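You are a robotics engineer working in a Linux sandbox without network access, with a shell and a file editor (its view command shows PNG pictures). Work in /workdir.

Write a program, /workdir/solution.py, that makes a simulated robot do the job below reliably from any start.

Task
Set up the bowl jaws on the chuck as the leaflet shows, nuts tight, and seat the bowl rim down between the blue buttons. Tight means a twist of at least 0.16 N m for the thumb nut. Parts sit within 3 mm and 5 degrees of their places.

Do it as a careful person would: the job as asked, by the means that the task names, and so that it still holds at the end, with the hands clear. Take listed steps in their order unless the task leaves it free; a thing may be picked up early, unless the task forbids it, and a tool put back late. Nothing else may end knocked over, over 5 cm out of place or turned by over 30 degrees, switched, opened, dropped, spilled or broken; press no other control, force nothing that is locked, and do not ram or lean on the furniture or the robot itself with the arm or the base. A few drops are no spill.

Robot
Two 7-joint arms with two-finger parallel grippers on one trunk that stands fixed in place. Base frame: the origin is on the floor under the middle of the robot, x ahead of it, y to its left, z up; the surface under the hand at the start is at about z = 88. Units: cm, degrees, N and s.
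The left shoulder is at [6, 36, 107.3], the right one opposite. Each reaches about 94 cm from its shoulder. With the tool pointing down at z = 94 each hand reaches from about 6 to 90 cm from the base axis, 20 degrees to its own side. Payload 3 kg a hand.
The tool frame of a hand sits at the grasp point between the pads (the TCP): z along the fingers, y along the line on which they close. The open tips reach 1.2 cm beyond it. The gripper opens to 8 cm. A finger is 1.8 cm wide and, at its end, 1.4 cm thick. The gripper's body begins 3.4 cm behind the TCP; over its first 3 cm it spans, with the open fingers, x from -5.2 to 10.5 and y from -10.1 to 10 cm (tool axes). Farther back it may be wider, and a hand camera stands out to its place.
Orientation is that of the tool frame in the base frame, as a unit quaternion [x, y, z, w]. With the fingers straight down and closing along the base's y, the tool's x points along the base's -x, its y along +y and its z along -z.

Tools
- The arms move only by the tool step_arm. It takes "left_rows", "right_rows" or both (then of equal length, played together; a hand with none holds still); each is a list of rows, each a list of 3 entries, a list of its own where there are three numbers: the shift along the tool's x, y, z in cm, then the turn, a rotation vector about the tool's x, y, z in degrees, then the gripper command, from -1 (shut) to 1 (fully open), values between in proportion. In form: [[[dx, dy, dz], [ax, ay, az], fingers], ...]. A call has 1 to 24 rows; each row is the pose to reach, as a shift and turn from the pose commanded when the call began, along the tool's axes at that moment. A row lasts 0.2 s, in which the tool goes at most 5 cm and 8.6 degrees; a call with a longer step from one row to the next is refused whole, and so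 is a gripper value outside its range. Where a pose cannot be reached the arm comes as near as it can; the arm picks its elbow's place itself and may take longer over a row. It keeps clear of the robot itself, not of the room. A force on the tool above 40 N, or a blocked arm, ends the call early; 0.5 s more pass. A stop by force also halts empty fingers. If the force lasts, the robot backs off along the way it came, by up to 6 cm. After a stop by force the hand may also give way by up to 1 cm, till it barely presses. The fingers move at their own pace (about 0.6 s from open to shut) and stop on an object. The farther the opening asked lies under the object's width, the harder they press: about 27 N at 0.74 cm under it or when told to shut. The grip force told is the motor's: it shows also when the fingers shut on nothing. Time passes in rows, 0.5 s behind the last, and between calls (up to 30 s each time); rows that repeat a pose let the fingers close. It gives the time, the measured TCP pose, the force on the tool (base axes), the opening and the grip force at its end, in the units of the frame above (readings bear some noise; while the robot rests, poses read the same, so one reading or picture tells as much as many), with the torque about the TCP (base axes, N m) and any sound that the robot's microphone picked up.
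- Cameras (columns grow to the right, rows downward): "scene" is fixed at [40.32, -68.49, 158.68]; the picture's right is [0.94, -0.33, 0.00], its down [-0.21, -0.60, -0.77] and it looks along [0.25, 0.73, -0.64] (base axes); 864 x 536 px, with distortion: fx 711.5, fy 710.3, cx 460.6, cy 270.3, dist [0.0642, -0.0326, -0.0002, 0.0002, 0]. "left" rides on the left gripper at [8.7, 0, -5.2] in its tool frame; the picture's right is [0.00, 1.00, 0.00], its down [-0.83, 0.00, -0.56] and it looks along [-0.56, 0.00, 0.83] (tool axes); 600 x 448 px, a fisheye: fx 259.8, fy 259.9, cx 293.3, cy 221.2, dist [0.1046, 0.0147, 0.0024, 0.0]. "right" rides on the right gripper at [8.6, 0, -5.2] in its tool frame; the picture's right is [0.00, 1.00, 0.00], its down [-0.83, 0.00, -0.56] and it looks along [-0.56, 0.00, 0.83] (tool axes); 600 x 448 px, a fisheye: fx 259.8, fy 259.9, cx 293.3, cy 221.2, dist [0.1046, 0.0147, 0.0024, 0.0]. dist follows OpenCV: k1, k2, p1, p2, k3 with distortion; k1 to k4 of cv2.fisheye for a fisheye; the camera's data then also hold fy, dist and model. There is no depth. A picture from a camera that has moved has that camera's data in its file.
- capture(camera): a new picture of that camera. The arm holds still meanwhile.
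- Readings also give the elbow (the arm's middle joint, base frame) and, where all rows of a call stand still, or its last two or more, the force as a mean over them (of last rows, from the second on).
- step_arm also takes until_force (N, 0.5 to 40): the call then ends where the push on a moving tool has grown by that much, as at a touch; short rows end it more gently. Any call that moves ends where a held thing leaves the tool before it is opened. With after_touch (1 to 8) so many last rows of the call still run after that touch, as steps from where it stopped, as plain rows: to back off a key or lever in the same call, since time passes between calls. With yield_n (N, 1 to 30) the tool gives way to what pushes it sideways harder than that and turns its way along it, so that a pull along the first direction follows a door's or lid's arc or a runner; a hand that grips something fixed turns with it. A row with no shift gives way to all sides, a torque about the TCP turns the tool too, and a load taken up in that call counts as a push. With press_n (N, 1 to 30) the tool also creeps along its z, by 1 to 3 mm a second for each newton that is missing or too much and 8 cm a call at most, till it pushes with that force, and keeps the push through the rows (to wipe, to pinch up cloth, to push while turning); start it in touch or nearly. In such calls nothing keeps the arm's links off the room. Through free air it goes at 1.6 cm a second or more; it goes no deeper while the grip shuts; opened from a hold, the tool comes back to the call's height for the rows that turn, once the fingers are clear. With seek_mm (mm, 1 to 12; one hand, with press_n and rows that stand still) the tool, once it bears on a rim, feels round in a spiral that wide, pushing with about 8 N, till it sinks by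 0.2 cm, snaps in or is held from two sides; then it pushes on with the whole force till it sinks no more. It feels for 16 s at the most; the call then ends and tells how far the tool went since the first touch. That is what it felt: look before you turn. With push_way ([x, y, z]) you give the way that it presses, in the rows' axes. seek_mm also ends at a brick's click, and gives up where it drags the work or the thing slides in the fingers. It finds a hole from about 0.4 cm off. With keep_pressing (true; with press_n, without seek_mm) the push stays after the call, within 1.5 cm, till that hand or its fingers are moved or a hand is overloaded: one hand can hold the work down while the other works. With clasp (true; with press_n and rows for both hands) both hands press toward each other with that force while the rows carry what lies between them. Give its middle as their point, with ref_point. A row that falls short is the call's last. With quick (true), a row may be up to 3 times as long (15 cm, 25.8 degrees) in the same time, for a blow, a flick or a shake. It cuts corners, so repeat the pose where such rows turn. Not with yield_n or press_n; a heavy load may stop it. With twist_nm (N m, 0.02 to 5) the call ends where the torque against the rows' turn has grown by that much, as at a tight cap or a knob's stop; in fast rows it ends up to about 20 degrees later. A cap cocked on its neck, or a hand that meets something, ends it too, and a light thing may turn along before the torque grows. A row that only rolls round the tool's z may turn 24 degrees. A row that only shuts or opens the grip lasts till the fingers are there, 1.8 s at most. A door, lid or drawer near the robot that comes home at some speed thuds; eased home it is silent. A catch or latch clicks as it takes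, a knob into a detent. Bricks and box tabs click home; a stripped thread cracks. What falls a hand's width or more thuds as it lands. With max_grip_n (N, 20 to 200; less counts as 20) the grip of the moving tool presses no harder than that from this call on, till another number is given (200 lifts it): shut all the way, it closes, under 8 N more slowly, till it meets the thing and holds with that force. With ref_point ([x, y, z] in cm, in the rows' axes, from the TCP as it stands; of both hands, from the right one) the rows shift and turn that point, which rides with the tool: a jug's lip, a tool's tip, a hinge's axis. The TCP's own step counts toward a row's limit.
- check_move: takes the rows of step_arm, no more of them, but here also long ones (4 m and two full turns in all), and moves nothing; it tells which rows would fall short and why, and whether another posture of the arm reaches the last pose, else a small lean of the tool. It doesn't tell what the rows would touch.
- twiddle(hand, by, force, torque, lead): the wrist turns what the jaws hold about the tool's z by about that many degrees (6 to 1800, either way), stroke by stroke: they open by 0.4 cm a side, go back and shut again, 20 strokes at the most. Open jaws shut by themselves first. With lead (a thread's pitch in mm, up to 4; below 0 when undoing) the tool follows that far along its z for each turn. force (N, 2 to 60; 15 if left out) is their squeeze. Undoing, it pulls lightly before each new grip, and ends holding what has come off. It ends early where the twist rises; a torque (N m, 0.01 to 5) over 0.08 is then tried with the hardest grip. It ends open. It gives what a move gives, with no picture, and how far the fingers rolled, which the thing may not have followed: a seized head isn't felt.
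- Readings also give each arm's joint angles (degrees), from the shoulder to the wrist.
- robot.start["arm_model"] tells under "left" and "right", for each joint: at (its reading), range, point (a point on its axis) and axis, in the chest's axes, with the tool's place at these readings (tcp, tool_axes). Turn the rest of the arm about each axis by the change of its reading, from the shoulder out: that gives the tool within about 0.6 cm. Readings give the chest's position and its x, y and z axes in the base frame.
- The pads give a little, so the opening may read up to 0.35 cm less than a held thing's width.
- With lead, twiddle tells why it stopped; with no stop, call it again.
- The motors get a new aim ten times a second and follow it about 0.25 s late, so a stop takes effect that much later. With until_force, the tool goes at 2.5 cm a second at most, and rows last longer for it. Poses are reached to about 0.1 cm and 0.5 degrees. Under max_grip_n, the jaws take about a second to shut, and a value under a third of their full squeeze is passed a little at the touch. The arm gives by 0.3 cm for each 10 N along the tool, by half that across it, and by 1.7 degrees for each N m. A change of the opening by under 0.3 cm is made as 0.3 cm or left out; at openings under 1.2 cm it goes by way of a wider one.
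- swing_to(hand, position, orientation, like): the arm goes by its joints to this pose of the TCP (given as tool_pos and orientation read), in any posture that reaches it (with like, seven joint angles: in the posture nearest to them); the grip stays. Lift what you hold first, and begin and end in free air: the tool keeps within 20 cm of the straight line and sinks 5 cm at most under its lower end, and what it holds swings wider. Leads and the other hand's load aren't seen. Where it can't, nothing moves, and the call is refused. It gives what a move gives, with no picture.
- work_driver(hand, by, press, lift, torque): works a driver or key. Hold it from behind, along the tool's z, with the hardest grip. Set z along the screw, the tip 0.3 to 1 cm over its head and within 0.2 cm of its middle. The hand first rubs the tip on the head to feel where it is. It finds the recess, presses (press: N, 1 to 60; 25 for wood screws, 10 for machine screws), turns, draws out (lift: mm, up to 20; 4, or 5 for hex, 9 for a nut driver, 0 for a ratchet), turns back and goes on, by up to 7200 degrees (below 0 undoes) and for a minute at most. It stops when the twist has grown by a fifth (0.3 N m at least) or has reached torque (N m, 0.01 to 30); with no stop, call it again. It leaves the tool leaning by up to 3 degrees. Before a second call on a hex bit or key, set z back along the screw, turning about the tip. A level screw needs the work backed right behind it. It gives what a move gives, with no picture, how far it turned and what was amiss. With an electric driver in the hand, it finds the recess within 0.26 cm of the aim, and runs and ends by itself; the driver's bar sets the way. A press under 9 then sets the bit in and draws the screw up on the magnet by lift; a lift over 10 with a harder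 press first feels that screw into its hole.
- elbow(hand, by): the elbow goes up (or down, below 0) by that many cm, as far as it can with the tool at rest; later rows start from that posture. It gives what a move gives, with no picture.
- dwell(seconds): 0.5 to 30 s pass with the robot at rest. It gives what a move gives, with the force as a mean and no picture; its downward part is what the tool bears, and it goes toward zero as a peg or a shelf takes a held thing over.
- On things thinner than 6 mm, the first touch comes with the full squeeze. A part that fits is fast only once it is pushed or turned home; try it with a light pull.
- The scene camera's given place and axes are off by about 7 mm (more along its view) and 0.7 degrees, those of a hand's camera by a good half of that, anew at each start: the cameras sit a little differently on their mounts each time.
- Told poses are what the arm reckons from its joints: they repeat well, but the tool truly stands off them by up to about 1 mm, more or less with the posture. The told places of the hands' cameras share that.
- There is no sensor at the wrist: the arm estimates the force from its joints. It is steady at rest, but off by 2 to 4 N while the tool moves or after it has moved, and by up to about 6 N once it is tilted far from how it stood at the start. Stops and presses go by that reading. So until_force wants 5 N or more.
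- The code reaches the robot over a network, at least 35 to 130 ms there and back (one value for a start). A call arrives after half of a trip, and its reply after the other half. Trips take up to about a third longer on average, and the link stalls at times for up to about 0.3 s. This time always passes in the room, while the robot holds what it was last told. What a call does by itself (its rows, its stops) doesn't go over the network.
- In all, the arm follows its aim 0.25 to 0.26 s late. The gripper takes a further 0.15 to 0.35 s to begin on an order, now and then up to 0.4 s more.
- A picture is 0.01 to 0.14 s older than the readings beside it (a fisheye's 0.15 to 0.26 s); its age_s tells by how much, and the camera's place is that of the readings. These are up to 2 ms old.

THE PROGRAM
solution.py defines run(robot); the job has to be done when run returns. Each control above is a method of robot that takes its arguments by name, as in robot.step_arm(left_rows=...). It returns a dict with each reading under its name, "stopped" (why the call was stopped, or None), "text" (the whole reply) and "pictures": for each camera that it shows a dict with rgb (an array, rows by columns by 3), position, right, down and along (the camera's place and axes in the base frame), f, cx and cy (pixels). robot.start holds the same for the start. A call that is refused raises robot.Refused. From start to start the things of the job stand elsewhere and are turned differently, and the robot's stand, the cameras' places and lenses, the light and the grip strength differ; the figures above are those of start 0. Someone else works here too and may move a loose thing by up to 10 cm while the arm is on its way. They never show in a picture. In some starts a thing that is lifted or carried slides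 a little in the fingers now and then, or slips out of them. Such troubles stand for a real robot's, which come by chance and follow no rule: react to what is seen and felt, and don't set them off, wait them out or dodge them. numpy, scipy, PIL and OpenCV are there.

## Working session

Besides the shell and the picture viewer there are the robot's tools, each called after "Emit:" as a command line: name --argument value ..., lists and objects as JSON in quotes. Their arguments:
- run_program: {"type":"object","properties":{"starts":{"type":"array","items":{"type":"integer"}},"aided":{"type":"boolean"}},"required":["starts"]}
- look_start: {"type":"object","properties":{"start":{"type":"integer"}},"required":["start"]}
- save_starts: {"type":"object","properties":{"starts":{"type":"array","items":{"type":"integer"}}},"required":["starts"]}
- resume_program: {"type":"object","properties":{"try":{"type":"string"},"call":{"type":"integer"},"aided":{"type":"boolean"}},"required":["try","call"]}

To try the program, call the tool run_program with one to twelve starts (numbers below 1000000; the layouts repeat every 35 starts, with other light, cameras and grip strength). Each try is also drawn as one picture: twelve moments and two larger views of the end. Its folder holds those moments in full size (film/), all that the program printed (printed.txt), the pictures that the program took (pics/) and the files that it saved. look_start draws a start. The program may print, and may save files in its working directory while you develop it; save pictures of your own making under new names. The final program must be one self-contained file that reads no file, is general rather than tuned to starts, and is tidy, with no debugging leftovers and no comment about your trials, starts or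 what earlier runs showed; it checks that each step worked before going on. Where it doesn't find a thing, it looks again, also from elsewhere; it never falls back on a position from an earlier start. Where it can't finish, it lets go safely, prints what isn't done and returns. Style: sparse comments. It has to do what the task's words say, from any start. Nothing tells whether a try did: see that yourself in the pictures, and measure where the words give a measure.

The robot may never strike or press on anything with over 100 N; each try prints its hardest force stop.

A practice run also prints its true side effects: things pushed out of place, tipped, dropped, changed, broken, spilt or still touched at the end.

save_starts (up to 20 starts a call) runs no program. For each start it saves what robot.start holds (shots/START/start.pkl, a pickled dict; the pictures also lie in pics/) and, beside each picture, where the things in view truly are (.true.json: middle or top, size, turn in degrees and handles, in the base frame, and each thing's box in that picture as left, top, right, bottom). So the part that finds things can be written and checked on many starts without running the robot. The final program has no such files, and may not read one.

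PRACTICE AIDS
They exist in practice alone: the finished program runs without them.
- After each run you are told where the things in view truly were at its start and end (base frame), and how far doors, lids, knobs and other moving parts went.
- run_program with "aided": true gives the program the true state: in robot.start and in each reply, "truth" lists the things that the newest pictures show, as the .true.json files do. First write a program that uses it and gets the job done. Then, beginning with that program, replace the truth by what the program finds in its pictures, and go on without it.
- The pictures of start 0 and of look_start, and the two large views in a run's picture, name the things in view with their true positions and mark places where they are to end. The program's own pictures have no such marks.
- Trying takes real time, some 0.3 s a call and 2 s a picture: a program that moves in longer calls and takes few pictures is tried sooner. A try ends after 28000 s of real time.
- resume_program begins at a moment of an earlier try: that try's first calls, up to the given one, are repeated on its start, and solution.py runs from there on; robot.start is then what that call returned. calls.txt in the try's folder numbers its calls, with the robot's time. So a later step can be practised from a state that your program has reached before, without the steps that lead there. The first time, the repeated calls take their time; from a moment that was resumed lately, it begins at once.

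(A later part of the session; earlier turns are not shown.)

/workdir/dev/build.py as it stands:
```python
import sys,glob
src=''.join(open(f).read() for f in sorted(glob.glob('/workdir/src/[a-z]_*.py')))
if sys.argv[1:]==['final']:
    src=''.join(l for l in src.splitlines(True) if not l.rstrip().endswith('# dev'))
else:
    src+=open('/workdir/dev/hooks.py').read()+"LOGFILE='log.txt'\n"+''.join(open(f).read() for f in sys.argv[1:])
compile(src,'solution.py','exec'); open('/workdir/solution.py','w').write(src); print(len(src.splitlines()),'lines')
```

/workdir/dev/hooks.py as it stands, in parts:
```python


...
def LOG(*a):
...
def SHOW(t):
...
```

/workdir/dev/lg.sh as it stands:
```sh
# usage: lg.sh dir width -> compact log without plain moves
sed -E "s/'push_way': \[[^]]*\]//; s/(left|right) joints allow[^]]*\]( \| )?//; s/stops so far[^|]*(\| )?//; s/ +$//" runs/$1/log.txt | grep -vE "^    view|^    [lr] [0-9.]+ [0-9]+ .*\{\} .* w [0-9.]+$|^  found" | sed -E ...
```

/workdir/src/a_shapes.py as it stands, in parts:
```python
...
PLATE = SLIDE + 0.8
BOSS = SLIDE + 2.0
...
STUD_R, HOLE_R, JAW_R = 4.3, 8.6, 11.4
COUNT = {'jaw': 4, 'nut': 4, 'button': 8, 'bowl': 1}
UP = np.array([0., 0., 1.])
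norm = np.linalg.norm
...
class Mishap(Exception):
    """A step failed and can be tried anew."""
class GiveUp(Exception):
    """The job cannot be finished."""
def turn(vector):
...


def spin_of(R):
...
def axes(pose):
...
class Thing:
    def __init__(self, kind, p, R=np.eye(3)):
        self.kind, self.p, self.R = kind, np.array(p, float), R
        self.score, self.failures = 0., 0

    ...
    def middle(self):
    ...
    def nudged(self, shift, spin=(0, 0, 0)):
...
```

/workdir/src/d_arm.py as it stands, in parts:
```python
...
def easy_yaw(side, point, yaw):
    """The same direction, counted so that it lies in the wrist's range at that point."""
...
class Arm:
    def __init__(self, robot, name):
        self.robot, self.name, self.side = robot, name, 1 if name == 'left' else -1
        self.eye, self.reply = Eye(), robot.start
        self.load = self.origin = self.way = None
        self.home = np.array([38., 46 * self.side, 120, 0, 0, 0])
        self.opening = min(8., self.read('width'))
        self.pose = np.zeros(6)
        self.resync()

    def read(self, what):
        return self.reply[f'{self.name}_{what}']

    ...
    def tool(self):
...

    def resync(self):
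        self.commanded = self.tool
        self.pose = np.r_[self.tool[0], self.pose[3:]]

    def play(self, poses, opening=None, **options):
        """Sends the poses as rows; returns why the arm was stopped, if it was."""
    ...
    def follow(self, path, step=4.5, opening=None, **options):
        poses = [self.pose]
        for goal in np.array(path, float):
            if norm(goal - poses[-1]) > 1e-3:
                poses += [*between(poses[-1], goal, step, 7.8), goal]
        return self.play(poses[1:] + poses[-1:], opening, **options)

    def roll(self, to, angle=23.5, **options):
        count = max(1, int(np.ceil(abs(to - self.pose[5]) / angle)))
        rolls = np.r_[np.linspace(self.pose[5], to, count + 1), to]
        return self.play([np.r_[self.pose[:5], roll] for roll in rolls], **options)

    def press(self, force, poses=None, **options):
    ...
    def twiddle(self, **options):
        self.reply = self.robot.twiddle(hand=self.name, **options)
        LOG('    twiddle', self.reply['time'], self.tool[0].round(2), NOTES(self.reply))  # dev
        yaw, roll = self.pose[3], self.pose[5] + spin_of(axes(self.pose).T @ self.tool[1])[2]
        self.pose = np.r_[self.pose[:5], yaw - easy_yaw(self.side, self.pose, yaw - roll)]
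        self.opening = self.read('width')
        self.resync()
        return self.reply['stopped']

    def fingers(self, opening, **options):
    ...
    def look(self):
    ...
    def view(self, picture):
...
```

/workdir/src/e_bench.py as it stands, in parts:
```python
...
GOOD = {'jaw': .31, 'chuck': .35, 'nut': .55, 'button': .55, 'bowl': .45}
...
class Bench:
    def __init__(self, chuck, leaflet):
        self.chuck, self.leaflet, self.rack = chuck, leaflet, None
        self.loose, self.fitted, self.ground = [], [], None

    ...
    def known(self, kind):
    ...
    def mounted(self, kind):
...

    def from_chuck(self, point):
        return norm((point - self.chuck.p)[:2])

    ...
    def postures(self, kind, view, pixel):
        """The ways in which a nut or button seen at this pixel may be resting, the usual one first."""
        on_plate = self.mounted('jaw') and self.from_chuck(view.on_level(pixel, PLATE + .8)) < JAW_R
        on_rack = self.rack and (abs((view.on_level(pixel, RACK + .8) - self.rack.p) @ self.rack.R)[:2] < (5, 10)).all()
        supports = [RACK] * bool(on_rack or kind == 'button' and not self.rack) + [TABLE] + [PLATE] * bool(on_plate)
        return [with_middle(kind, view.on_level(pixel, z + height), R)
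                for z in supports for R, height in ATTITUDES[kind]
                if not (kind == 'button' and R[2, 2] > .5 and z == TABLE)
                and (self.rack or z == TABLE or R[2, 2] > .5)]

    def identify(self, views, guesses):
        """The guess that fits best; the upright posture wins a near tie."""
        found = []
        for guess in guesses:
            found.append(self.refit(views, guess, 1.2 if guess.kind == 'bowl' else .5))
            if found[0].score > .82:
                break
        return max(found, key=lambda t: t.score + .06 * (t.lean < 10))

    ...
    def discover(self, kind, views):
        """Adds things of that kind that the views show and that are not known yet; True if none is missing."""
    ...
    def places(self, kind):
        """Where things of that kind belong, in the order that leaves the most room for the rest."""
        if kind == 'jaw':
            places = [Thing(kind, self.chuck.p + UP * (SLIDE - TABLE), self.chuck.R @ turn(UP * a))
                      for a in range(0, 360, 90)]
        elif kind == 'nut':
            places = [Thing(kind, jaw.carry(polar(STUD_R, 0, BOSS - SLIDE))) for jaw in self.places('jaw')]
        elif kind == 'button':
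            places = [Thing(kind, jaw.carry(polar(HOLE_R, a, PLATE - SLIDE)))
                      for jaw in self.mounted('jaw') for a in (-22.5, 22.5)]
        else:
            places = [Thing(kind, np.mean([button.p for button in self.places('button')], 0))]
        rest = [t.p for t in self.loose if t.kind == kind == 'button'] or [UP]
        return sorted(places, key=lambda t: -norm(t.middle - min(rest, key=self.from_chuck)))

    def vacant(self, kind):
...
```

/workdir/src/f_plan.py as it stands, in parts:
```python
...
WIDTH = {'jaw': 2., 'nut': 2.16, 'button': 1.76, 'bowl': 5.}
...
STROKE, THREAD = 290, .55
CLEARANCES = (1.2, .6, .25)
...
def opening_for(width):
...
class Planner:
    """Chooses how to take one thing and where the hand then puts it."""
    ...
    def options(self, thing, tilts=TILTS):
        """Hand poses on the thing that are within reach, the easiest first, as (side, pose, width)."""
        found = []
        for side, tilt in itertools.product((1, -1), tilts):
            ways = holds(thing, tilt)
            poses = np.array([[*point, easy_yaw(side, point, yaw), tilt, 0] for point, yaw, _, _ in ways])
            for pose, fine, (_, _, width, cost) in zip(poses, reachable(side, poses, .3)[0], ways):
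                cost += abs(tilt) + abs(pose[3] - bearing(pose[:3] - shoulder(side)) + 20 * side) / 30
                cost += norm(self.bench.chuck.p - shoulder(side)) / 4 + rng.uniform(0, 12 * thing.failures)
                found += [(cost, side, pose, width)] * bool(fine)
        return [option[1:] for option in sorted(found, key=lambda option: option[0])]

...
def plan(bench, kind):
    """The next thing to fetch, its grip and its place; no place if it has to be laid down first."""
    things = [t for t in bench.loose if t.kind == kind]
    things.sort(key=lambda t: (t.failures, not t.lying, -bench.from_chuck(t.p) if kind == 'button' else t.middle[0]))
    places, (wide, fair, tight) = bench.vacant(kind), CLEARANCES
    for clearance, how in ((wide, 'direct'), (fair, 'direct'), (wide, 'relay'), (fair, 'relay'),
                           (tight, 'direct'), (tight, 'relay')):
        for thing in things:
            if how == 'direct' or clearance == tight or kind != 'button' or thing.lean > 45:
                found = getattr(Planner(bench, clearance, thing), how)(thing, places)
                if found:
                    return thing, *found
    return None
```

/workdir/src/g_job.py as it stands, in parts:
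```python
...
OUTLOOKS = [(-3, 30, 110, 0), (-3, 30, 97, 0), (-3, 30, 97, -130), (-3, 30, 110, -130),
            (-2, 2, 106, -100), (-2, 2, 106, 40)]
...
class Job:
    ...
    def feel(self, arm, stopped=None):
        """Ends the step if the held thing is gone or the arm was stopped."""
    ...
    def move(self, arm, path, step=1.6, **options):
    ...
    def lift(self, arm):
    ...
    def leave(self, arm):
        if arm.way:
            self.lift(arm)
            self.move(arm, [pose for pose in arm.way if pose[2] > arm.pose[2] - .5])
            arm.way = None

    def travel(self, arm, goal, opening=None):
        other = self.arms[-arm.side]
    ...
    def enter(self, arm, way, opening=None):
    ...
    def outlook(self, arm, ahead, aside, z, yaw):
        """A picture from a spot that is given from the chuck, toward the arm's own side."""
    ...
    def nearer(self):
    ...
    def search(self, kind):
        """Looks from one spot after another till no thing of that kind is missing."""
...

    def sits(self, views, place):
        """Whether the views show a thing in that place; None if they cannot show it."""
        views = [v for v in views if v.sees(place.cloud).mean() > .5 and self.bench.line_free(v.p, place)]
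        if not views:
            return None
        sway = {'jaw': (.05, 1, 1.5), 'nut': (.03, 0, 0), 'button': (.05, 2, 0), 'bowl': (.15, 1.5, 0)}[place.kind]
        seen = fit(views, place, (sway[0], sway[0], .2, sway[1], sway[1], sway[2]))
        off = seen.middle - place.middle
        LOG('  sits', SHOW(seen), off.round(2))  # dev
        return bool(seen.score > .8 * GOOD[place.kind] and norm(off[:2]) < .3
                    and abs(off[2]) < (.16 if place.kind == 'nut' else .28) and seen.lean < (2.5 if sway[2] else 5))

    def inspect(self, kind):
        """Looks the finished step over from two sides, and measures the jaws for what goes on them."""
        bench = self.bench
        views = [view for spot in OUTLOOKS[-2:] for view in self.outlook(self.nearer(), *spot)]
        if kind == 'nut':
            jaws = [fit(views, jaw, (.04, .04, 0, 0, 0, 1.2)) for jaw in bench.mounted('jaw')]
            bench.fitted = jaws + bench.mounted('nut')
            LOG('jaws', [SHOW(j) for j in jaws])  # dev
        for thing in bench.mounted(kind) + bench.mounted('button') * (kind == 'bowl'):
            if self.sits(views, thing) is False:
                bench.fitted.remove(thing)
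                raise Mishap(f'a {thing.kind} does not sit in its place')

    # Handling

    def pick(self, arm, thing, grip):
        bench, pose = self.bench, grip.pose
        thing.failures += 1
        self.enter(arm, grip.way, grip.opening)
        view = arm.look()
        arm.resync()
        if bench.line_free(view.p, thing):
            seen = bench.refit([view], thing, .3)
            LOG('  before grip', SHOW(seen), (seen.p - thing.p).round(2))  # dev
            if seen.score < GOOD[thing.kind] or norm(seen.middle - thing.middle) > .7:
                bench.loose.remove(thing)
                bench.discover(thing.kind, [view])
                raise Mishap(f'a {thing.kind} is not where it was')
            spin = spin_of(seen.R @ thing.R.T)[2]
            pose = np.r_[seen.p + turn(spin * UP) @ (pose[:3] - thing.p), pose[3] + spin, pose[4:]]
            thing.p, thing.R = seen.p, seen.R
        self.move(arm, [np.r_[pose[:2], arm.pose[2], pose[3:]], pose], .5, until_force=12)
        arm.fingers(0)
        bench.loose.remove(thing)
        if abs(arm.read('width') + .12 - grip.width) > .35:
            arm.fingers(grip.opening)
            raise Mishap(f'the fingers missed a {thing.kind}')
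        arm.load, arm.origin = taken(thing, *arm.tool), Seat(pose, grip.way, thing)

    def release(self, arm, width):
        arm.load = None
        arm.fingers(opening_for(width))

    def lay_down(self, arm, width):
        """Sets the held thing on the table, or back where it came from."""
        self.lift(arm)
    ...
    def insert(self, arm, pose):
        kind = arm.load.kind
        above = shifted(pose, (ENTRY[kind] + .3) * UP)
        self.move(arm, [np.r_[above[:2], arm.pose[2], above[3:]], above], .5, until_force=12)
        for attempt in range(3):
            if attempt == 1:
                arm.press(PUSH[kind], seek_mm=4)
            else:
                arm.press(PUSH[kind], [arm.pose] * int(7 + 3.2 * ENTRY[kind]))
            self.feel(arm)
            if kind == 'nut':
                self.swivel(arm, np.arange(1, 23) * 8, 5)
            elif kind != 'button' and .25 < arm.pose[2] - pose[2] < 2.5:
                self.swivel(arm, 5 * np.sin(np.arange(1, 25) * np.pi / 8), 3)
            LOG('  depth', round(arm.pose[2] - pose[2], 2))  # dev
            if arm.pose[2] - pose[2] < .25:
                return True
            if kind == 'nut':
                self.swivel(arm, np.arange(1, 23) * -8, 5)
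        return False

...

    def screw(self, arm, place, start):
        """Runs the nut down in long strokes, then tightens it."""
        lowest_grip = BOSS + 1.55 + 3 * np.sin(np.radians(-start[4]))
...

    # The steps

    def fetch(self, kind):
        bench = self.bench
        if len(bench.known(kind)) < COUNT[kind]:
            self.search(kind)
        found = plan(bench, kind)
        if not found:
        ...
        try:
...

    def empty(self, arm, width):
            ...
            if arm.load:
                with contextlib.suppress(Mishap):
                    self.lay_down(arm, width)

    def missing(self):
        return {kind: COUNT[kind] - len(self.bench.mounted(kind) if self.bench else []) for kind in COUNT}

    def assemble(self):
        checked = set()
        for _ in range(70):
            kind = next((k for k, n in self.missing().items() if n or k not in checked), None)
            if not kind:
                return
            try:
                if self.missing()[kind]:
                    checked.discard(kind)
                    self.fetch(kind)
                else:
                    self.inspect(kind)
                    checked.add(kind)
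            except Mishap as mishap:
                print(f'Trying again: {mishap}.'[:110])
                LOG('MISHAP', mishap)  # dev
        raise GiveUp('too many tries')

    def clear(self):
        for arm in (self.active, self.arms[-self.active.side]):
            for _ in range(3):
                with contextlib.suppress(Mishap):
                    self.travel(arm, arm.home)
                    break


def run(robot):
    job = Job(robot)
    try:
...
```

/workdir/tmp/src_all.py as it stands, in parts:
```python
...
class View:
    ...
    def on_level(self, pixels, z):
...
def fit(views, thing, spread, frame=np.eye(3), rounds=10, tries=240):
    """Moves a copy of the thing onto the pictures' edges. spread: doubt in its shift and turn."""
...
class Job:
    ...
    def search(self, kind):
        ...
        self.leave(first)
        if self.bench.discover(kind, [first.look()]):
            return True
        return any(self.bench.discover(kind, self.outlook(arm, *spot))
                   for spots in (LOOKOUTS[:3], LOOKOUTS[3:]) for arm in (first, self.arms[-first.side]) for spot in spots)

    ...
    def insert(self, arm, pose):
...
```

```bash
cd /workdir && python - <<'EOF'
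import re
def sub(path, a, b, n=1):
    s=open(path).read()
    assert s.count(a)>=1, (path,a)
    assert n is None or s.count(a)==n, (path,a,s.count(a))
    open(path,'w').write(s.replace(a,b))
D='src/d_arm.py'; G='src/g_job.py'; E='src/e_bench.py'; F='src/f_plan.py'; A='src/a_shapes.py'
sub(D,'''    def resync(self):
        self.commanded = self.tool
        self.pose = np.r_[self.tool[0], self.pose[3:]]
''','''    def resync(self, push=0):
        """Takes the measured pose as the present one; under a push the arm's aim lies lower."""
        p, R = self.tool
        self.commanded = p - .05 * push * UP, R
        self.pose = np.r_[p, self.pose[3:5], self.pose[5] + spin_of(axes(self.pose).T @ R)[2]]
''')
sub(D,'''                self.resync()
            if self.reply['stopped']:
                return''','''                self.resync(options.get('press_n', 0))
            if self.reply['stopped']:
                return''')
sub(D,"return self.play(poses[1:] + poses[-1:], opening, **options)","return self.play(poses + poses[-1:], opening, **options)")
sub(D,'''    def roll(self, to, angle=23.5, **options):
        count = max(1, int(np.ceil(abs(to - self.pose[5]) / angle)))
        rolls = np.r_[np.linspace(self.pose[5], to, count + 1), to]
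        return self.play([np.r_[self.pose[:5], roll] for roll in rolls], **options)
''','''    def roll(self, at, to):
        rolls = np.r_[np.linspace(self.pose[5], to, int(abs(to - self.pose[5]) / 23.5) + 2), to]
        return self.play([np.r_[at, self.pose[3:5], roll] for roll in rolls])
''')
sub(D,'''        yaw, roll = self.pose[3], self.pose[5] + spin_of(axes(self.pose).T @ self.tool[1])[2]
        self.pose = np.r_[self.pose[:5], yaw - easy_yaw(self.side, self.pose, yaw - roll)]
        self.opening = self.read('width')
        self.resync()
''','''        self.resync()
        self.pose[5] = self.pose[3] - easy_yaw(self.side, self.pose, self.pose[3] - self.pose[5])
        self.opening = self.read('width')
''')
sub(A,"self.score, self.failures = 0., 0","self.score, self.tight = 0., False")
sub(E,"self.loose, self.fitted, self.ground = [], [], None","self.loose, self.fitted, self.tried, self.ground = [], [], [], None")
sub(E,'''    def from_chuck(self, point):''','''    def failures(self, thing):
        return sum(norm(thing.middle - point) < 1.5 for point in self.tried)

    def from_chuck(self, point):''')
sub(F,"rng.uniform(0, 12 * thing.failures)","rng.uniform(0, doubt)")
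sub(F,'''        found = []
        for side, tilt in''','''        found, doubt = [], 12 * self.bench.failures(thing)
        for side, tilt in''')
sub(F,"things.sort(key=lambda t: (t.failures, not t.lying, -bench.from_chuck(t.p) if kind == 'button' else t.middle[0]))",
 "things.sort(key=lambda t: (bench.failures(t), not t.lying,\n                               -bench.from_chuck(t.p) if kind == 'button' else t.middle[0]))")
sub(G,"        thing.failures += 1\n","        bench.tried.append(thing.middle)\n")
sub(G,'''        arm.load = None
        arm.fingers(opening_for(width))
''','''        arm.load = None
        arm.follow([arm.pose])
        arm.fingers(opening_for(width))
        arm.resync()
''')
sub(G,'''        if kind == 'nut':
            self.screw(arm, place, pose)
        else:
            self.lift(arm)
            if self.sits([arm.look()], place) is False:
                raise Mishap(f'a {kind} did not stay in its place')
        self.bench.fitted.append(place)
''','''        self.lift(arm)
        if kind != 'nut' and self.sits([arm.look()], place) is False:
            raise Mishap(f'a {kind} did not stay in its place')
        self.bench.fitted.append(place)
''')
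sub(G,"np.arange(1, 23) * 8, 5","np.arange(24) * 7.5, 5")
sub(G,"np.arange(1, 23) * -8, 5","np.arange(24) * -7.5, 5")
s=open(G).read()
a=s.index("    def screw(self"); b=s.index("    # The steps")
s=s[:a]+'''    def screw(self, nut):
        """Runs a nut that is on its stud down in long strokes, then tightens it."""
        load, width = Thing('nut', (0, 0, 1.42), turn([0, 180, 0])), WIDTH['nut']
        seats = ((arm, Planner(self.bench, clearance, nut).seat(arm.side, load, nut))
                 for arm in (self.active, self.arms[-self.active.side]) for clearance in CLEARANCES)
        arm, seat = next(((arm, seat) for arm, seat in seats if seat), (None, None))
        if not seat:
            raise GiveUp('a nut cannot be turned')
        start, floor = seat.pose, BOSS + 1.55 + 3 * np.sin(np.radians(-seat.pose[4]))
        self.enter(arm, seat.way, opening_for(width))
        arm.resync()
        self.move(arm, [start], .5, until_force=12)
        for stroke in range(1, 15):
            at = np.r_[start[:2], max(start[2] - .08 * stroke, floor)]
            self.feel(arm, arm.roll(at, start[5]))
            arm.fingers(width - .3)
            gripped = arm.read('width') > width - .27
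            stopped = gripped and arm.roll(at - .1 * UP, start[5] + STROKE)
            arm.fingers(opening_for(width))
            self.feel(arm, stopped)
            if not gripped:
                self.bench.fitted.remove(nut)
                raise Mishap('a nut is not on its stud')
            if stroke >= 7:
                self.feel(arm, arm.roll(at, start[5] + STROKE / 2))
                stop = arm.twiddle(by=45, force=30, torque=.3, lead=1) or ''
                if 'twist' in stop or 'too hard' in stop:
                    self.lift(arm)
                    if self.sits([arm.look()], nut) is False:
                        raise Mishap('a nut is stiff before it is down')
                    nut.tight = True
                    return
        raise Mishap('a nut does not run down its stud')

'''+s[b:]
a=s.index("    def inspect(self"); b=s.index("    # Handling")
s=s[:a]+'''    def inspect(self, kind):
        """Looks the chuck over from two sides, and notes which places of that kind are truly filled."""
        bench = self.bench
        views = [view for spot in OUTLOOKS[-2:] for view in self.outlook(self.nearer(), *spot)]
        if kind == 'nut':
            jaws = [fit(views, jaw, (.04, .04, 0, 0, 0, 1.2)) for jaw in bench.mounted('jaw')]
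            bench.fitted = jaws + bench.mounted('nut')
            LOG('jaws', [SHOW(j) for j in jaws])  # dev
        for thing in bench.mounted(kind) + bench.mounted('button') * (kind == 'bowl'):
            if self.sits(views, thing) is False:
                bench.fitted.remove(thing)
        for place in bench.vacant(kind):
            rises = (0, THREAD / 2, THREAD) if kind == 'nut' else (0,)
            if len(bench.known(kind)) < COUNT[kind] and any(self.sits(views, place.nudged(h * UP), 1) for h in rises):
                bench.fitted.append(place)
        bench.discover(kind, views)

'''+s[b:]
s=s.replace("def sits(self, views, place):","def sits(self, views, place, share=.8):").replace("seen.score > .8 * GOOD[place.kind] and norm(off","seen.score > share * GOOD[place.kind] and norm(off")
a=s.index("    def missing(self"); b=s.index("    def clear(self")
s=s[:a]+'''    def missing(self):
        fitted = [t.kind for t in (self.bench.fitted if self.bench else []) if t.kind != 'nut' or t.tight]
        return {kind: COUNT[kind] - fitted.count(kind) for kind in COUNT}

    def assemble(self):
        checked, setbacks = set(), 0
        for _ in range(70):
            kind = next((k for k, n in self.missing().items() if n or k not in checked), None)
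            if not kind:
                return
            slack = [nut for nut in self.bench.mounted('nut') if not nut.tight]
            try:
                if not self.missing()[kind]:
                    self.inspect(kind)
                    checked.add(kind)
                    continue
                checked.discard(kind)
                if slack:
                    self.screw(slack[0])
                else:
                    self.fetch(kind)
                setbacks = 0
            except Mishap as mishap:
                print(f'Trying again: {mishap}.'[:110])
                LOG('MISHAP', mishap)  # dev
                setbacks += 1
                if setbacks > 6:
                    break
        raise GiveUp('too many tries')

'''+s[b:]
s=s.replace('''        if len(bench.known(kind)) < COUNT[kind]:
            self.search(kind)
        found''','''        if len(bench.known(kind)) < COUNT[kind] and not self.search(kind):
            self.inspect(kind)
            if len(bench.mounted(kind)) == COUNT[kind]:
                return
        found''')
s=s.replace('''                with contextlib.suppress(Mishap):
                    self.travel(arm, arm.home)''','''                with contextlib.suppress(Mishap, self.robot.Refused):
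                    self.travel(arm, arm.home)''')
open(G,'w').write(s)
EOF
grep -n "failures" dev/*.py | head; python dev/build.py
```

```text
1345 lines
```

```bash
cd /workdir && cat > dev/ed.py <<'EOF'
A,B,C,D,E,F,G=['/workdir/src/%s.py'%n for n in 'a_shapes b_vision c_find d_arm e_bench f_plan g_job'.split()]
def sub(path, a, b, n=1):
    s=open(path).read()
    assert s.count(a)==n, (path,a,s.count(a))
    open(path,'w').write(s.replace(a,b))
def span(path, a, b, new):
    s=open(path).read()
    i=s.index(a); j=s.index(b,i)
    open(path,'w').write(s[:i]+new+s[j:])
EOF
python - <<'EOF'
import sys; sys.path.insert(0,'/workdir/dev')
from ed import *
sub(G,'''        if len(bench.known(kind)) < COUNT[kind] and not self.search(kind):
            self.inspect(kind)
            if len(bench.mounted(kind)) == COUNT[kind]:
                return
''','''        if len(bench.known(kind)) < COUNT[kind] and self.search(kind) and not bench.vacant(kind):
            return
''')
sub(G,'''        if self.bench.discover(kind, [first.look()]):
            return True
''','''        if self.bench.discover(kind, [first.look()]) or self.inspect(kind):
            return True
''')
sub(G,"        bench.discover(kind, views)\n","        return bench.discover(kind, views)\n")
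sub(G,'"""Looks the chuck over from two sides, and notes which places of that kind are truly filled."""','"""Notes from two sides which places of that kind are truly filled; True if no thing is missing."""')
sub(E,'''        on_plate = self.mounted('jaw') and self.from_chuck(view.on_level(pixel, PLATE + .8)) < JAW_R
''','''        spot = view.on_level(pixel, PLATE + .8)
        on_plate = self.mounted('jaw') and self.from_chuck(spot) < JAW_R
        if on_plate and kind == 'nut' and any(norm(spot - stud.p) < 2.6 for stud in self.places('nut')):
            return []
''')
sub(E,'''            places = [Thing(kind, np.mean([button.p for button in self.places('button')], 0))]
''','''            ring = [button.p for button in self.places('button')]
            places = [Thing(kind, np.mean(ring, 0))] if ring else []
''')
EOF
python dev/build.py
```

```text
1347 lines
```

Emit:
run_program --starts '[0,11]'

```text
start 0: the program ran to its end; ended at 1199 s after 539 calls; force stops 0; side effects: none; picture: runs/020_start0/film.png
truly, at the start (base frame, cm): flat jaw middle [63.1, 45.2, 89.0], turned -90.0 degrees; flat jaw middle [63.0, 29.7, 89.0], turned -79.0 degrees; flat jaw middle [81.3, 43.7, 89.0], turned 93.0 degrees; flat jaw middle [82.1, 31.4, 89.0], turned -90.0 degrees; jaw button middle [56.0, -3.9, 90.0], turned 178.0 degrees; jaw button middle [55.9, -8.7, 90.0], turned 178.0 degrees; jaw button middle [55.7, -13.5, 90.0], turned 178.0 degrees; jaw button middle [55.6, -18.3, 90.0], turned 178.0 degrees; jaw button middle [60.8, -4.1, 90.0], turned 178.0 degrees; jaw button middle [60.7, -8.9, 90.0], turned 178.0 degrees; jaw button middle [60.5, -13.7, 90.0], turned 178.0 degrees; jaw button middle [60.4, -18.5, 90.0], turned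 178.0 degrees; upturned cherry bowl middle [75.4, -10.3, 91.6], turned -176.0 degrees; thumb nut middle [62.1, -25.6, 88.6], turned -104.0 degrees; thumb nut middle [73.3, -30.3, 88.6], turned 177.0 degrees; thumb nut middle [78.6, -25.6, 88.6], turned 158.0 degrees
truly, at the end (base frame, cm): flat jaw middle [64.3, 10.0, 97.9], turned 180.0 degrees; flat jaw middle [76.9, 10.0, 97.9], turned 0.0 degrees; flat jaw middle [70.6, 16.2, 97.9], turned 90.0 degrees; flat jaw middle [70.6, 3.6, 97.9], turned -90.0 degrees; jaw button middle [62.6, 6.7, 98.2], turned 157.0 degrees; jaw button middle [62.7, 13.3, 98.2], turned -158.0 degrees; jaw button middle [67.3, 17.9, 98.2], turned -153.0 degrees; jaw button middle [73.9, 17.9, 98.2], turned -126.0 degrees; jaw button middle [67.4, 6.6, 98.6], turned 153.0 degrees; jaw button middle [68.5, -4.8, 89.3], turned 166.0 degrees; jaw button middle [78.5, 6.7, 98.2], turned -158.0 degrees; upturned cherry bowl middle [75.4, -10.3, 91.6], turned -176.0 degrees; thumb nut middle [70.6, 5.7, 99.5], turned 70.0 degrees; thumb nut middle [66.3, 10.0, 99.5], turned 5.0 degrees; thumb nut middle [74.9, 10.0, 99.5], turned 164.0 degrees; thumb nut middle [70.6, 14.3, 99.5], turned -131.0 degrees
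Trying again: a jaw slipped out of the fingers.
Stopped: row 1 steps farther than a row can; nothing moved. Not fitted: 1 x button, 1 x bowl

start 11: the program ran to its end; ended at 216 s after 94 calls; force stops 0; side effects: none; picture: runs/020_start11/film.png
truly, at the start (base frame, cm): flat jaw middle [65.7, 30.3, 89.0], turned -88.0 degrees; flat jaw middle [68.2, 12.0, 89.0], turned -103.0 degrees; flat jaw middle [86.1, 31.0, 89.0], turned -85.0 degrees; flat jaw middle [89.2, 10.4, 89.0], turned -96.0 degrees; jaw button middle [60.8, -21.2, 90.0], turned -170.0 degrees; jaw button middle [61.7, -26.0, 90.0], turned -170.0 degrees; jaw button middle [62.5, -30.7, 90.0], turned -170.0 degrees; jaw button middle [63.3, -35.4, 90.0], turned -170.0 degrees; jaw button middle [65.6, -20.4, 90.0], turned -170.0 degrees; jaw button middle [66.4, -25.2, 90.0], turned -170.0 degrees; jaw button middle [67.2, -29.9, 90.0], turned -170.0 degrees; jaw button middle [68.0, -34.6, 90.0], turned -170.0 degrees; upturned cherry bowl middle [81.2, -26.1, 91.6], turned 173.0 degrees; thumb nut middle [65.7, -45.0, 88.6], turned 173.0 degrees; thumb nut middle [76.7, -42.4, 88.6], turned 58.0 degrees; thumb nut middle [81.5, -37.8, 88.6], turned 117.0 degrees
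truly, at the end (base frame, cm): flat jaw middle [75.6, 1.3, 97.9], turned 90.0 degrees; flat jaw middle [81.9, -5.0, 97.9], turned 1.0 degrees; flat jaw middle [75.6, -11.3, 97.9], turned -90.0 degrees; flat jaw middle [89.2, 10.4, 89.0], turned -96.0 degrees; jaw button middle [60.8, -21.2, 90.0], turned -170.0 degrees; jaw button middle [61.7, -26.0, 90.0], turned -170.0 degrees; jaw button middle [62.5, -30.7, 90.0], turned -170.0 degrees; jaw button middle [63.3, -35.4, 90.0], turned -170.0 degrees; jaw button middle [65.6, -20.4, 90.0], turned -170.0 degrees; jaw button middle [66.4, -25.2, 90.0], turned -170.0 degrees; jaw button middle [67.2, -29.9, 90.0], turned -170.0 degrees; jaw button middle [68.0, -34.6, 90.0], turned -170.0 degrees; upturned cherry bowl middle [81.2, -26.1, 91.6], turned 173.0 degrees; thumb nut middle [65.7, -45.0, 88.6], turned 173.0 degrees; thumb nut middle [76.7, -42.4, 88.6], turned 58.0 degrees; thumb nut middle [81.5, -37.8, 88.6], turned 117.0 degrees
Stopped: no further jaw is in sight and within reach. Not fitted: 1 x jaw, 4 x nut, 8 x button, 1 x bowl
```

```bash
cd /workdir && sh dev/lg.sh 020_start11 170 | grep -vE "^ [lr] " | tail -14; echo; sh dev/lg.sh 020_start0 170 | grep -E "twiddle|sits nut|MISHAP" | cut -c1-130
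```

```text
FETCH jaw p=[70.77 32.25 88. ] yaw=-84.9 lean=0.0 s=0.39 1 [71.1 28. 90.4 95.1 -8. 0. ] to [75.59 -0.77 98.3 ]
 before grip jaw p=[70.75 32.34 88. ] yaw=-84.1 lean=0.0 s=0.44 [-0.02 0.09 0. ]
 in hand [-0.15 0.01 0.04] tilt 0.5 0.46 0.46
 depth 0.1
 sits jaw p=[75.55 -5.1 96.93] yaw=89.5 lean=0.4 s=0.46 [ 0. -0.02 -0. ]
FETCH jaw p=[85.54 37.15 88. ] yaw=-84.9 lean=0.0 s=0.43 1 [ 85.9 32.9 90.5 -84.9 -28. 0. ] to [75.59 -9.37 98.3 ]
 before grip jaw p=[85.52 37.25 88. ] yaw=-84.8 lean=0.0 s=0.42 [-0.02 0.1 0. ]
 in hand [-0.15 -0.02 0.03] tilt -0.0 0.42 0.42
 depth 0.0
 sits jaw p=[75.68 -5.08 96.88] yaw=-91.1 lean=0.2 s=0.48 [ 0. -0.01 -0.03]
 sits jaw p=[75.58 -5.11 96.81] yaw=1.0 lean=0.3 s=0.46 [-0.02 0.02 -0.07]
 sits jaw p=[75.62 -5.04 96.86] yaw=90.1 lean=0.2 s=0.45 [ 0.02 0.03 -0.03]
 sits jaw p=[75.66 -5. 96.86] yaw=-90.5 lean=0.5 s=0.45 [ 0.01 0.07 -0.06]
 sits jaw p=[75.6 -5.06 96.97] yaw=-179.9 lean=0.6 s=0.23 [0.02 0.01 0.12]

MISHAP a jaw slipped out of the fingers
 twiddle 358.7 [ 70.73 5.77 100.39] fingers rolled: 19.0 | strokes: 2 | stopped: the twist at the wrist rose to the torque asked f
 sits nut p=[70.68 5.79 98.88] yaw=0.0 lean=0.0 s=0.80 [ 0.01 0.04 -0.02]
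 twiddle 503.4 [ 66.4 9.95 100.47] fingers rolled: 2.0 | strokes: 2 | stopped: the twist at the wrist rose to the torque asked for
 sits nut p=[66.4 10.09 98.85] yaw=0.0 lean=0.0 s=0.81 [ 0.03 0.04 -0.05]
 twiddle 682.4 [ 74.95 10.04 100.41] fingers rolled: 10.0 | strokes: 2 | stopped: the twist at the wrist rose to the torque asked 
 sits nut p=[74.95 10.01 98.9 ] yaw=0.0 lean=0.0 s=0.84 [-0.03 -0.04 0. ]
 twiddle 857.0 [ 70.7 14.34 100.47] fingers rolled: 45.0 | strokes: 1
 twiddle 875.8 [ 70.68 14.34 100.38] fingers rolled: 45.0 | strokes: 1
 twiddle 893.9 [ 70.7 14.37 100.46] fingers rolled: 45.0 | strokes: 1
 twiddle 916.8 [ 70.62 14.39 100.47] fingers rolled: 1.0 | strokes: 2 | stopped: the twist at the wrist rose to the torque asked f
 sits nut p=[70.67 14.35 98.94] yaw=0.0 lean=0.0 s=0.79 [-0. -0.01 0.04]
 sits nut p=[70.68 5.75 98.89] yaw=0.0 lean=0.0 s=0.82 [ 0. -0.01 -0.01]
 sits nut p=[66.36 10.06 98.86] yaw=0.0 lean=0.0 s=0.74 [-0.02 0.01 -0.04]
 sits nut p=[74.98 10.05 98.9 ] yaw=0.0 lean=0.0 s=0.86 [ 0.01 -0. 0. ]
 sits nut p=[70.68 14.38 98.89] yaw=0.0 lean=0.0 s=0.79 [ 0.01 0.03 -0.01]
```

```bash
cd /workdir && sh dev/lg.sh 020_start0 170 | awk '/FETCH button/{n++} n>=1' | grep -vE "until_force" | sed -E "s/p=\[[^]]*\] yaw=[^ ]* //" | cut -c1-140 | tail -64
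```

```text
FETCH button lean=0.0 s=0.90 1 [ 55.7 -18.2 91.1 -70. 0. 0. ] to [74. 17.98 98.62]
 before grip button lean=0.0 s=0.92 [-0.05 -0.03 0. ]
 in hand [-0.21 0.03 0.09] tilt 2.1 0.99 1.0
 l 963.6 9 [ 73.8 18. 100.38 -14.84 1.74 0. ] {'press_n': 9, } err [ 0.06 -0.05 -1.07] [ 0. -0.6 -0.3] F [1.5, 1.6, 8.7] w 1.7
 depth -0.07
 sits button lean=0.8 s=1.00 [ 0.03 -0.04 -0.1 ]
FETCH button lean=0.0 s=0.92 1 [ 60.5 -18.3 91.1 -60. 0. 0. ] to [78.6 13.36 98.62]
 before grip button lean=0.0 s=0.93 [-0.06 -0.03 0. ]
 in hand [-0.18 0.05 0.12] tilt 1.5 0.99 0.99
 l 994.3 9 [ 78.5 13.34 100.41 -17.32 1.46 0. ] {'press_n': 9, } err [ 0.05 -0.04 -1.1 ] [-0.2 -0. -0.2] F [-3.4, 2.6, 9.4] w 1.7
 depth -0.1
 sits button lean=1.0 s=1.00 [-0.01 -0.03 -0.14]
FETCH button lean=0.0 s=0.82 1 [ 55.8 -13.3 91.1 -60. 0. 0. ] to [67.42 18.02 98.62]
 before grip button lean=0.0 s=0.96 [ 0.02 -0.05 0. ]
 in hand [-0.1 0.02 0.09] tilt 1.0 0.99 0.99
 l 1024.8 9 [ 67.3 18.07 100.26 -31.32 1.2 0. ] {'press_n': 9, } err [ 0.03 -0.06 -1.1 ] [ 0.1 -0.5 0. ] F [-1.4, 1.7, 8.2] w 1.7
 depth -0.1
 sits button lean=0.7 s=0.98 [ 0.01 -0.03 -0.09]
FETCH button lean=0.0 s=0.92 1 [ 60.6 -13.5 91.2 -60. -8. 0. ] to [78.62 6.78 98.62]
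 before grip button lean=0.0 s=0.94 [0.07 0.02 0. ]
 in hand [-0.23 0.01 0.17] tilt -2.8 0.98 1.01
 l 1055.9 9 [ 78.43 6.91 100.48 -36.92 -10.81 0. ] {'press_n': 9, } err [ 0.05 -0.1 -1.1 ] [ 0. -0.3 0.1] F [3.1, 0.9, 8.7] w 1.7
 depth -0.1
 sits button lean=1.8 s=0.99 [ 0.08 -0.07 -0.16]
FETCH button lean=0.0 s=0.83 1 [ 56. -8.6 91.1 -60. 0. 0. ] to [62.76 13.36 98.62]
 before grip button lean=0.0 s=0.97 [-0.02 -0.03 0. ]
 in hand [-0.13 0.01 0.12] tilt -0.3 0.96 0.96
 l 1085.9 9 [ 62.62 13.45 100.34 -36.75 -0.21 0. ] {'press_n': 9, } err [ 0.05 -0.04 -1.11] [-0.1 -0.4 -0.5] F [-0.7, 2.1, 9.2] w 1.7
 depth -0.11
 sits button lean=1.5 s=0.99 [ 0.04 0. -0.1 ]
FETCH button lean=0.0 s=0.91 -1 [60.8 -8.7 91.1 50. 0. 0. ] to [73.94 2.1 98.62]
 before grip button lean=0.0 s=0.97 [-0.01 0.01 0. ]
 r 1113.2 8 [ 71.32 0.62 104.62 74.28 -0.06 0. ] {} err [-2.34 -2.06 0.04] [ 0. -0.2 5.3] F [-2.4, 2.0, -2.0] w 1.7 right hand out of reach,
 r 1115.0 9 [ 73.94 2.09 101.22 74.28 -0.06 0. ] {} err [-4.4 -3.26 0.07] [ 0. -0.2 5.2] F [-0.9, 3.2, -1.8] w 1.7 right hand out of reach, 
 in hand [-0.19 0.02 0.22] tilt -2.4 0.89 0.9
 r 1118.4 9 [ 73.9 1.87 100.43 74.28 -2.45 0. ] {'press_n': 9, } err [-4.28 -3.23 -0.46] [0.5 2.2 5.2] F [0.5, 4.5, 7.9] w 1.7
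 depth 0.54
 r 1122.9 8 [69.62 -1.37 99.97 74.28 -2.45 5.21] {'press_n': 9, , 'seek_mm': 4} err [-0.25 -0.31 -0.78] [-0.2 0.6 0.1] F [-2.0, 1.0, 1.5] w 
 depth -0.24
FETCH button lean=0.0 s=0.89 1 [56.1 -3.8 91.1 10. 0. 0. ] to [62.75 6.78 98.62]
 r 1127.5 14 [ 71.32 0.62 104.62 74.28 -0.06 0. ] {} err [-1.06 -1.61 -3.37] [ 0.1 -2.2 4.3] F [0.2, 2.7, -0.2] w 2.9 right hand out of reac
 before grip button lean=0.0 s=0.98 [-0.04 -0.04 0. ]
 in hand [-0.07 0.05 0.09] tilt 0.8 0.97 0.98
 l 1156.4 9 [ 62.69 6.74 100.33 -12.24 0.7 0. ] {'press_n': 9, } err [ 0.01 -0. -1.09] [ 0.1 -0.6 -0.3] F [-3.5, 4.6, 9.1] w 1.7
 depth -0.09
 sits button lean=0.6 s=0.99 [-0. 0.01 -0.14]
FETCH button lean=0.0 s=0.88 -1 [ 60.9 -3.9 91.2 50. -15. 0. ] to [67.36 2.12 98.62]
 before grip button lean=0.0 s=0.60 [0.01 0.11 0. ]
 in hand [-0.82 0.1 0.29] tilt -21.8 0.5 0.73
 in hand [-0.17 0.01 -0.03] tilt 4.7 0.84 0.85
 r 1192.3 20 [ 56.64 20.19 104.68 152.88 45. 0. ] {} err [ 9.26 -15.64 0.08] [-30.3 -40.4 89.2] F [-2.0, 0.9, -0.3] w 1.6 right hand out of 
 r 1193.2 10 [ 56.64 20.19 93.48 152.88 45. 0. ] {} err [ 9.34 -15.75 11.27] [-30.3 -40.5 89.2] F [-0.5, 2.2, 0.3] w 1.6 right hand out of r
```

```bash
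cd /workdir && grep -n "out of reach" runs/020_start0/log.txt | head -3 | cut -c1-420; grep -n "out of reach" runs/020_start0/log.txt | tail -2 | cut -c1-420; grep -nE "^    [lr] (10[89][0-9]|11[01][0-9])\." runs/020_start0/log.txt | cut -c1-120 | tail -12; tail -3 runs/020_start0/calls.txt | cut -c1-200; ls runs/020_start0 | grep -v pkl
```

```text
595:    r 1113.2 8 [ 71.32   0.62 104.62  74.28  -0.06   0.  ] {} err [-2.34 -2.06  0.04] [ 0.  -0.2  5.3] F [-2.4, 2.0, -2.0] w 1.7 right hand out of reach, approached as far as the arm can: row 6 (row 6: joint 1 at its end (1 is at the shoulder); short by 3.1 cm and 5.0 degrees)
596:    r 1115.0 9 [ 73.94   2.09 101.22  74.28  -0.06   0.  ] {} err [-4.4  -3.26  0.07] [ 0.  -0.2  5.2] F [-0.9, 3.2, -1.8] w 1.7 right hand out of reach, approached as far as the arm can: row 6 (row 6: joint 1 at its end (1 is at the shoulder); short by 0.9 cm and 0.0 degrees)
599:    r 1116.0 17 [ 73.9    1.87 100.43  74.28  -2.45   0.  ] {'until_force': 12} err [-4.34 -3.22  0.84] [0.2 2.2 5.3] F [-3.3, 2.8, -2.2] w 1.7 right hand out of reach, approached as far as the arm can: row 2 (row 2: joint 1 at its end (1 is at the shoulder); short by 0.5 cm and 1.0 degrees)
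653:    r 1194.2 9 [ 56.64  20.19  90.88 152.88  45.     0.  ] {'until_force': 12} err [  9.43 -15.74  13.77] [-30.3 -40.5  89.2] F [-1.4, 1.9, -0.7] w 1.6 right hand out of reach, approached as far as the arm can: row 2 (row 2: joint 1 at its end (1 is at the shoulder); short by 0.4 cm and 0.0 degrees)
654:    r 1195.3 7 [ 56.64  20.19  90.23 152.88  45.     0.  ] {'until_force': 7} err [  9.58 -15.8   14.4 ] [-30.5 -40.4  89.7] F [-2.3, 0.0, -1.8] w 1.6 right hand out of reach, approached as far as the arm can: row 3 (row 3: joint 1 at its end (1 is at the shoulder); short by 0.3 cm and 0.0 degrees)
585:    l 1091.9 8 [ 62.73  13.38 104.62 -36.75   0.1    0.  ] {} err [ 0.03  0.01 -0.01] [ 0.  -0.4  0.1] F [-1.3, 2.2,
586:    l 1095.6 16 [ 38.  46. 120.   0.   0.   0.] {} err [ 0.01  0.04 -0.13] [-0.1 -0.1 -0.1] F [-1.5, 2.0, 0.6] w 2.9
587:    r 1099.6 16 [ 60.76  -8.7  104.65  50.     0.     0.  ] {} err [-0.17 -0.13 -0.2 ] [-0.3  0.1  0.5] F [-0.8, 1.6
588:    r 1102.1 10 [60.76 -8.7  94.25 50.    0.    0.  ] {} err [-0.15  0.   -0.13] [-0.3  0.   0.5] F [-1.0, 1.4, -1.7
591:    r 1105.2 12 [60.75 -8.68 91.05 50.    0.    0.  ] {'until_force': 12} err [ 0.05 -0.05 -0.03] [ 0.2 -0.1 -0.1] F
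592:    r 1106.3 1 [60.75 -8.68 91.05 50.    0.    0.  ] {} err [ 0.05 -0.05 -0.03] [ 0.2 -0.1 -0.1] F [-0.5, 2.8, 1.0] 
593:    r 1108.3 7 [60.75 -8.68 94.25 50.    0.    0.  ] {} err [-0.   -0.03 -0.  ] [ 0.2 -0.1 -0.1] F [-3.5, 2.7, -0.2]
594:    r 1111.2 12 [ 60.76  -8.7  104.65  50.     0.     0.  ] {} err [-0.08 -0.08 -0.  ] [ 0.2 -0.1 -0.1] F [-0.2, 1.3
595:    r 1113.2 8 [ 71.32   0.62 104.62  74.28  -0.06   0.  ] {} err [-2.34 -2.06  0.04] [ 0.  -0.2  5.3] F [-2.4, 2.0,
596:    r 1115.0 9 [ 73.94   2.09 101.22  74.28  -0.06   0.  ] {} err [-4.4  -3.26  0.07] [ 0.  -0.2  5.2] F [-0.9, 3.2,
599:    r 1116.0 17 [ 73.9    1.87 100.43  74.28  -2.45   0.  ] {'until_force': 12} err [-4.34 -3.22  0.84] [0.2 2.2 5.3
600:    r 1118.4 9 [ 73.9    1.87 100.43  74.28  -2.45   0.  ] {'press_n': 9, 'push_way': [0.04274168580841464, 3.469446
533 1196.2 s step_arm
534 1197.4 s step_arm
535 1198.6 s step_arm
calls.txt
film
film.png
log.txt
pics
printed.txt
solution.py
```

```bash
cd /workdir && python - <<'EOF'
import pickle
s=pickle.load(open('shots/0/start.pkl','rb'))
for h in ('left','right'):
    m=s['arm_model'][h]
    js=m['joints'] if 'joints' in m else m
    print(h, [ (j['range'], j['point'], j['axis']) for j in js] if isinstance(js,list) else js.keys())
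    print({k:v for k,v in m.items() if k!='joints'})
EOF
ls dev; grep -n "def " dev/kin*.py 2>/dev/null
```

```text
left dict_keys(['at', 'range', 'point', 'axis', 'slides', 'tcp', 'tool_axes'])
{'at': [1.44, -4.07, -0.27, 98.81, 0.04, 85.13, 1.4], 'range': [[-164.0, 164.0], [-99.0, 99.0], [-164.0, 164.0], [6.0, 174.0], [-164.0, 164.0], [-33.0, 179.0], [-209.0, 119.0]], 'point': [[6.0, 36.0, 0.0], [6.0, 36.0, 0.0], [3.76, 36.06, 31.52], [11.98, 35.89, 32.11], [50.93, 35.09, 37.16], [50.93, 35.09, 37.16], [59.75, 34.9, 26.48]], 'axis': [[0.0, 0.0, -1.0], [0.0251, 0.9997, 0.0], [0.071, -0.0018, -0.9975], [0.0204, 0.9998, -0.0003], [-0.9964, 0.0204, 0.0826], [0.0204, 0.9998, -0.0011], [-0.0023, 0.0011, 1.0]], 'slides': [False, False, False, False, False, False, False], 'tcp': [59.77, 34.89, 16.48], 'tool_axes': [[-1.0, -0.0041, -0.0023], [-0.0041, 1.0, -0.0011], [0.0023, -0.0011, -1.0]]}
right dict_keys(['at', 'range', 'point', 'axis', 'slides', 'tcp', 'tool_axes'])
{'at': [12.56, 1.99, 5.26, 95.41, -0.16, 82.61, 17.89], 'range': [[-164.0, 164.0], [-99.0, 99.0], [-164.0, 164.0], [6.0, 174.0], [-164.0, 164.0], [-33.0, 179.0], [-209.0, 119.0]], 'point': [[6.0, -36.0, 0.0], [6.0, -36.0, 0.0], [7.07, -35.76, 31.58], [14.92, -33.24, 31.3], [52.19, -21.27, 34.54], [52.19, -21.27, 34.54], [60.56, -18.57, 23.84]], 'axis': [[0.0, 0.0, 1.0], [-0.2175, 0.9761, 0.0], [0.0339, 0.0075, 0.9994], [-0.306, 0.952, 0.0032], [0.944, 0.3038, -0.1286], [-0.3063, 0.9519, 0.0003], [-0.0001, 0.0003, -1.0]], 'slides': [False, False, False, False, False, False, False], 'tcp': [60.56, -18.57, 13.84], 'tool_axes': [[-1.0, 0.0009, 0.0001], [0.0009, 1.0, 0.0003], [-0.0001, 0.0003, -1.0]]}
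__pycache__
all.sh
ba.py
build.py
ed.py
edge.py
geo.py
hooks.py
kit.py
layouts.py
lg.sh
mot.py
sheet.py
truth.py
why.py
```

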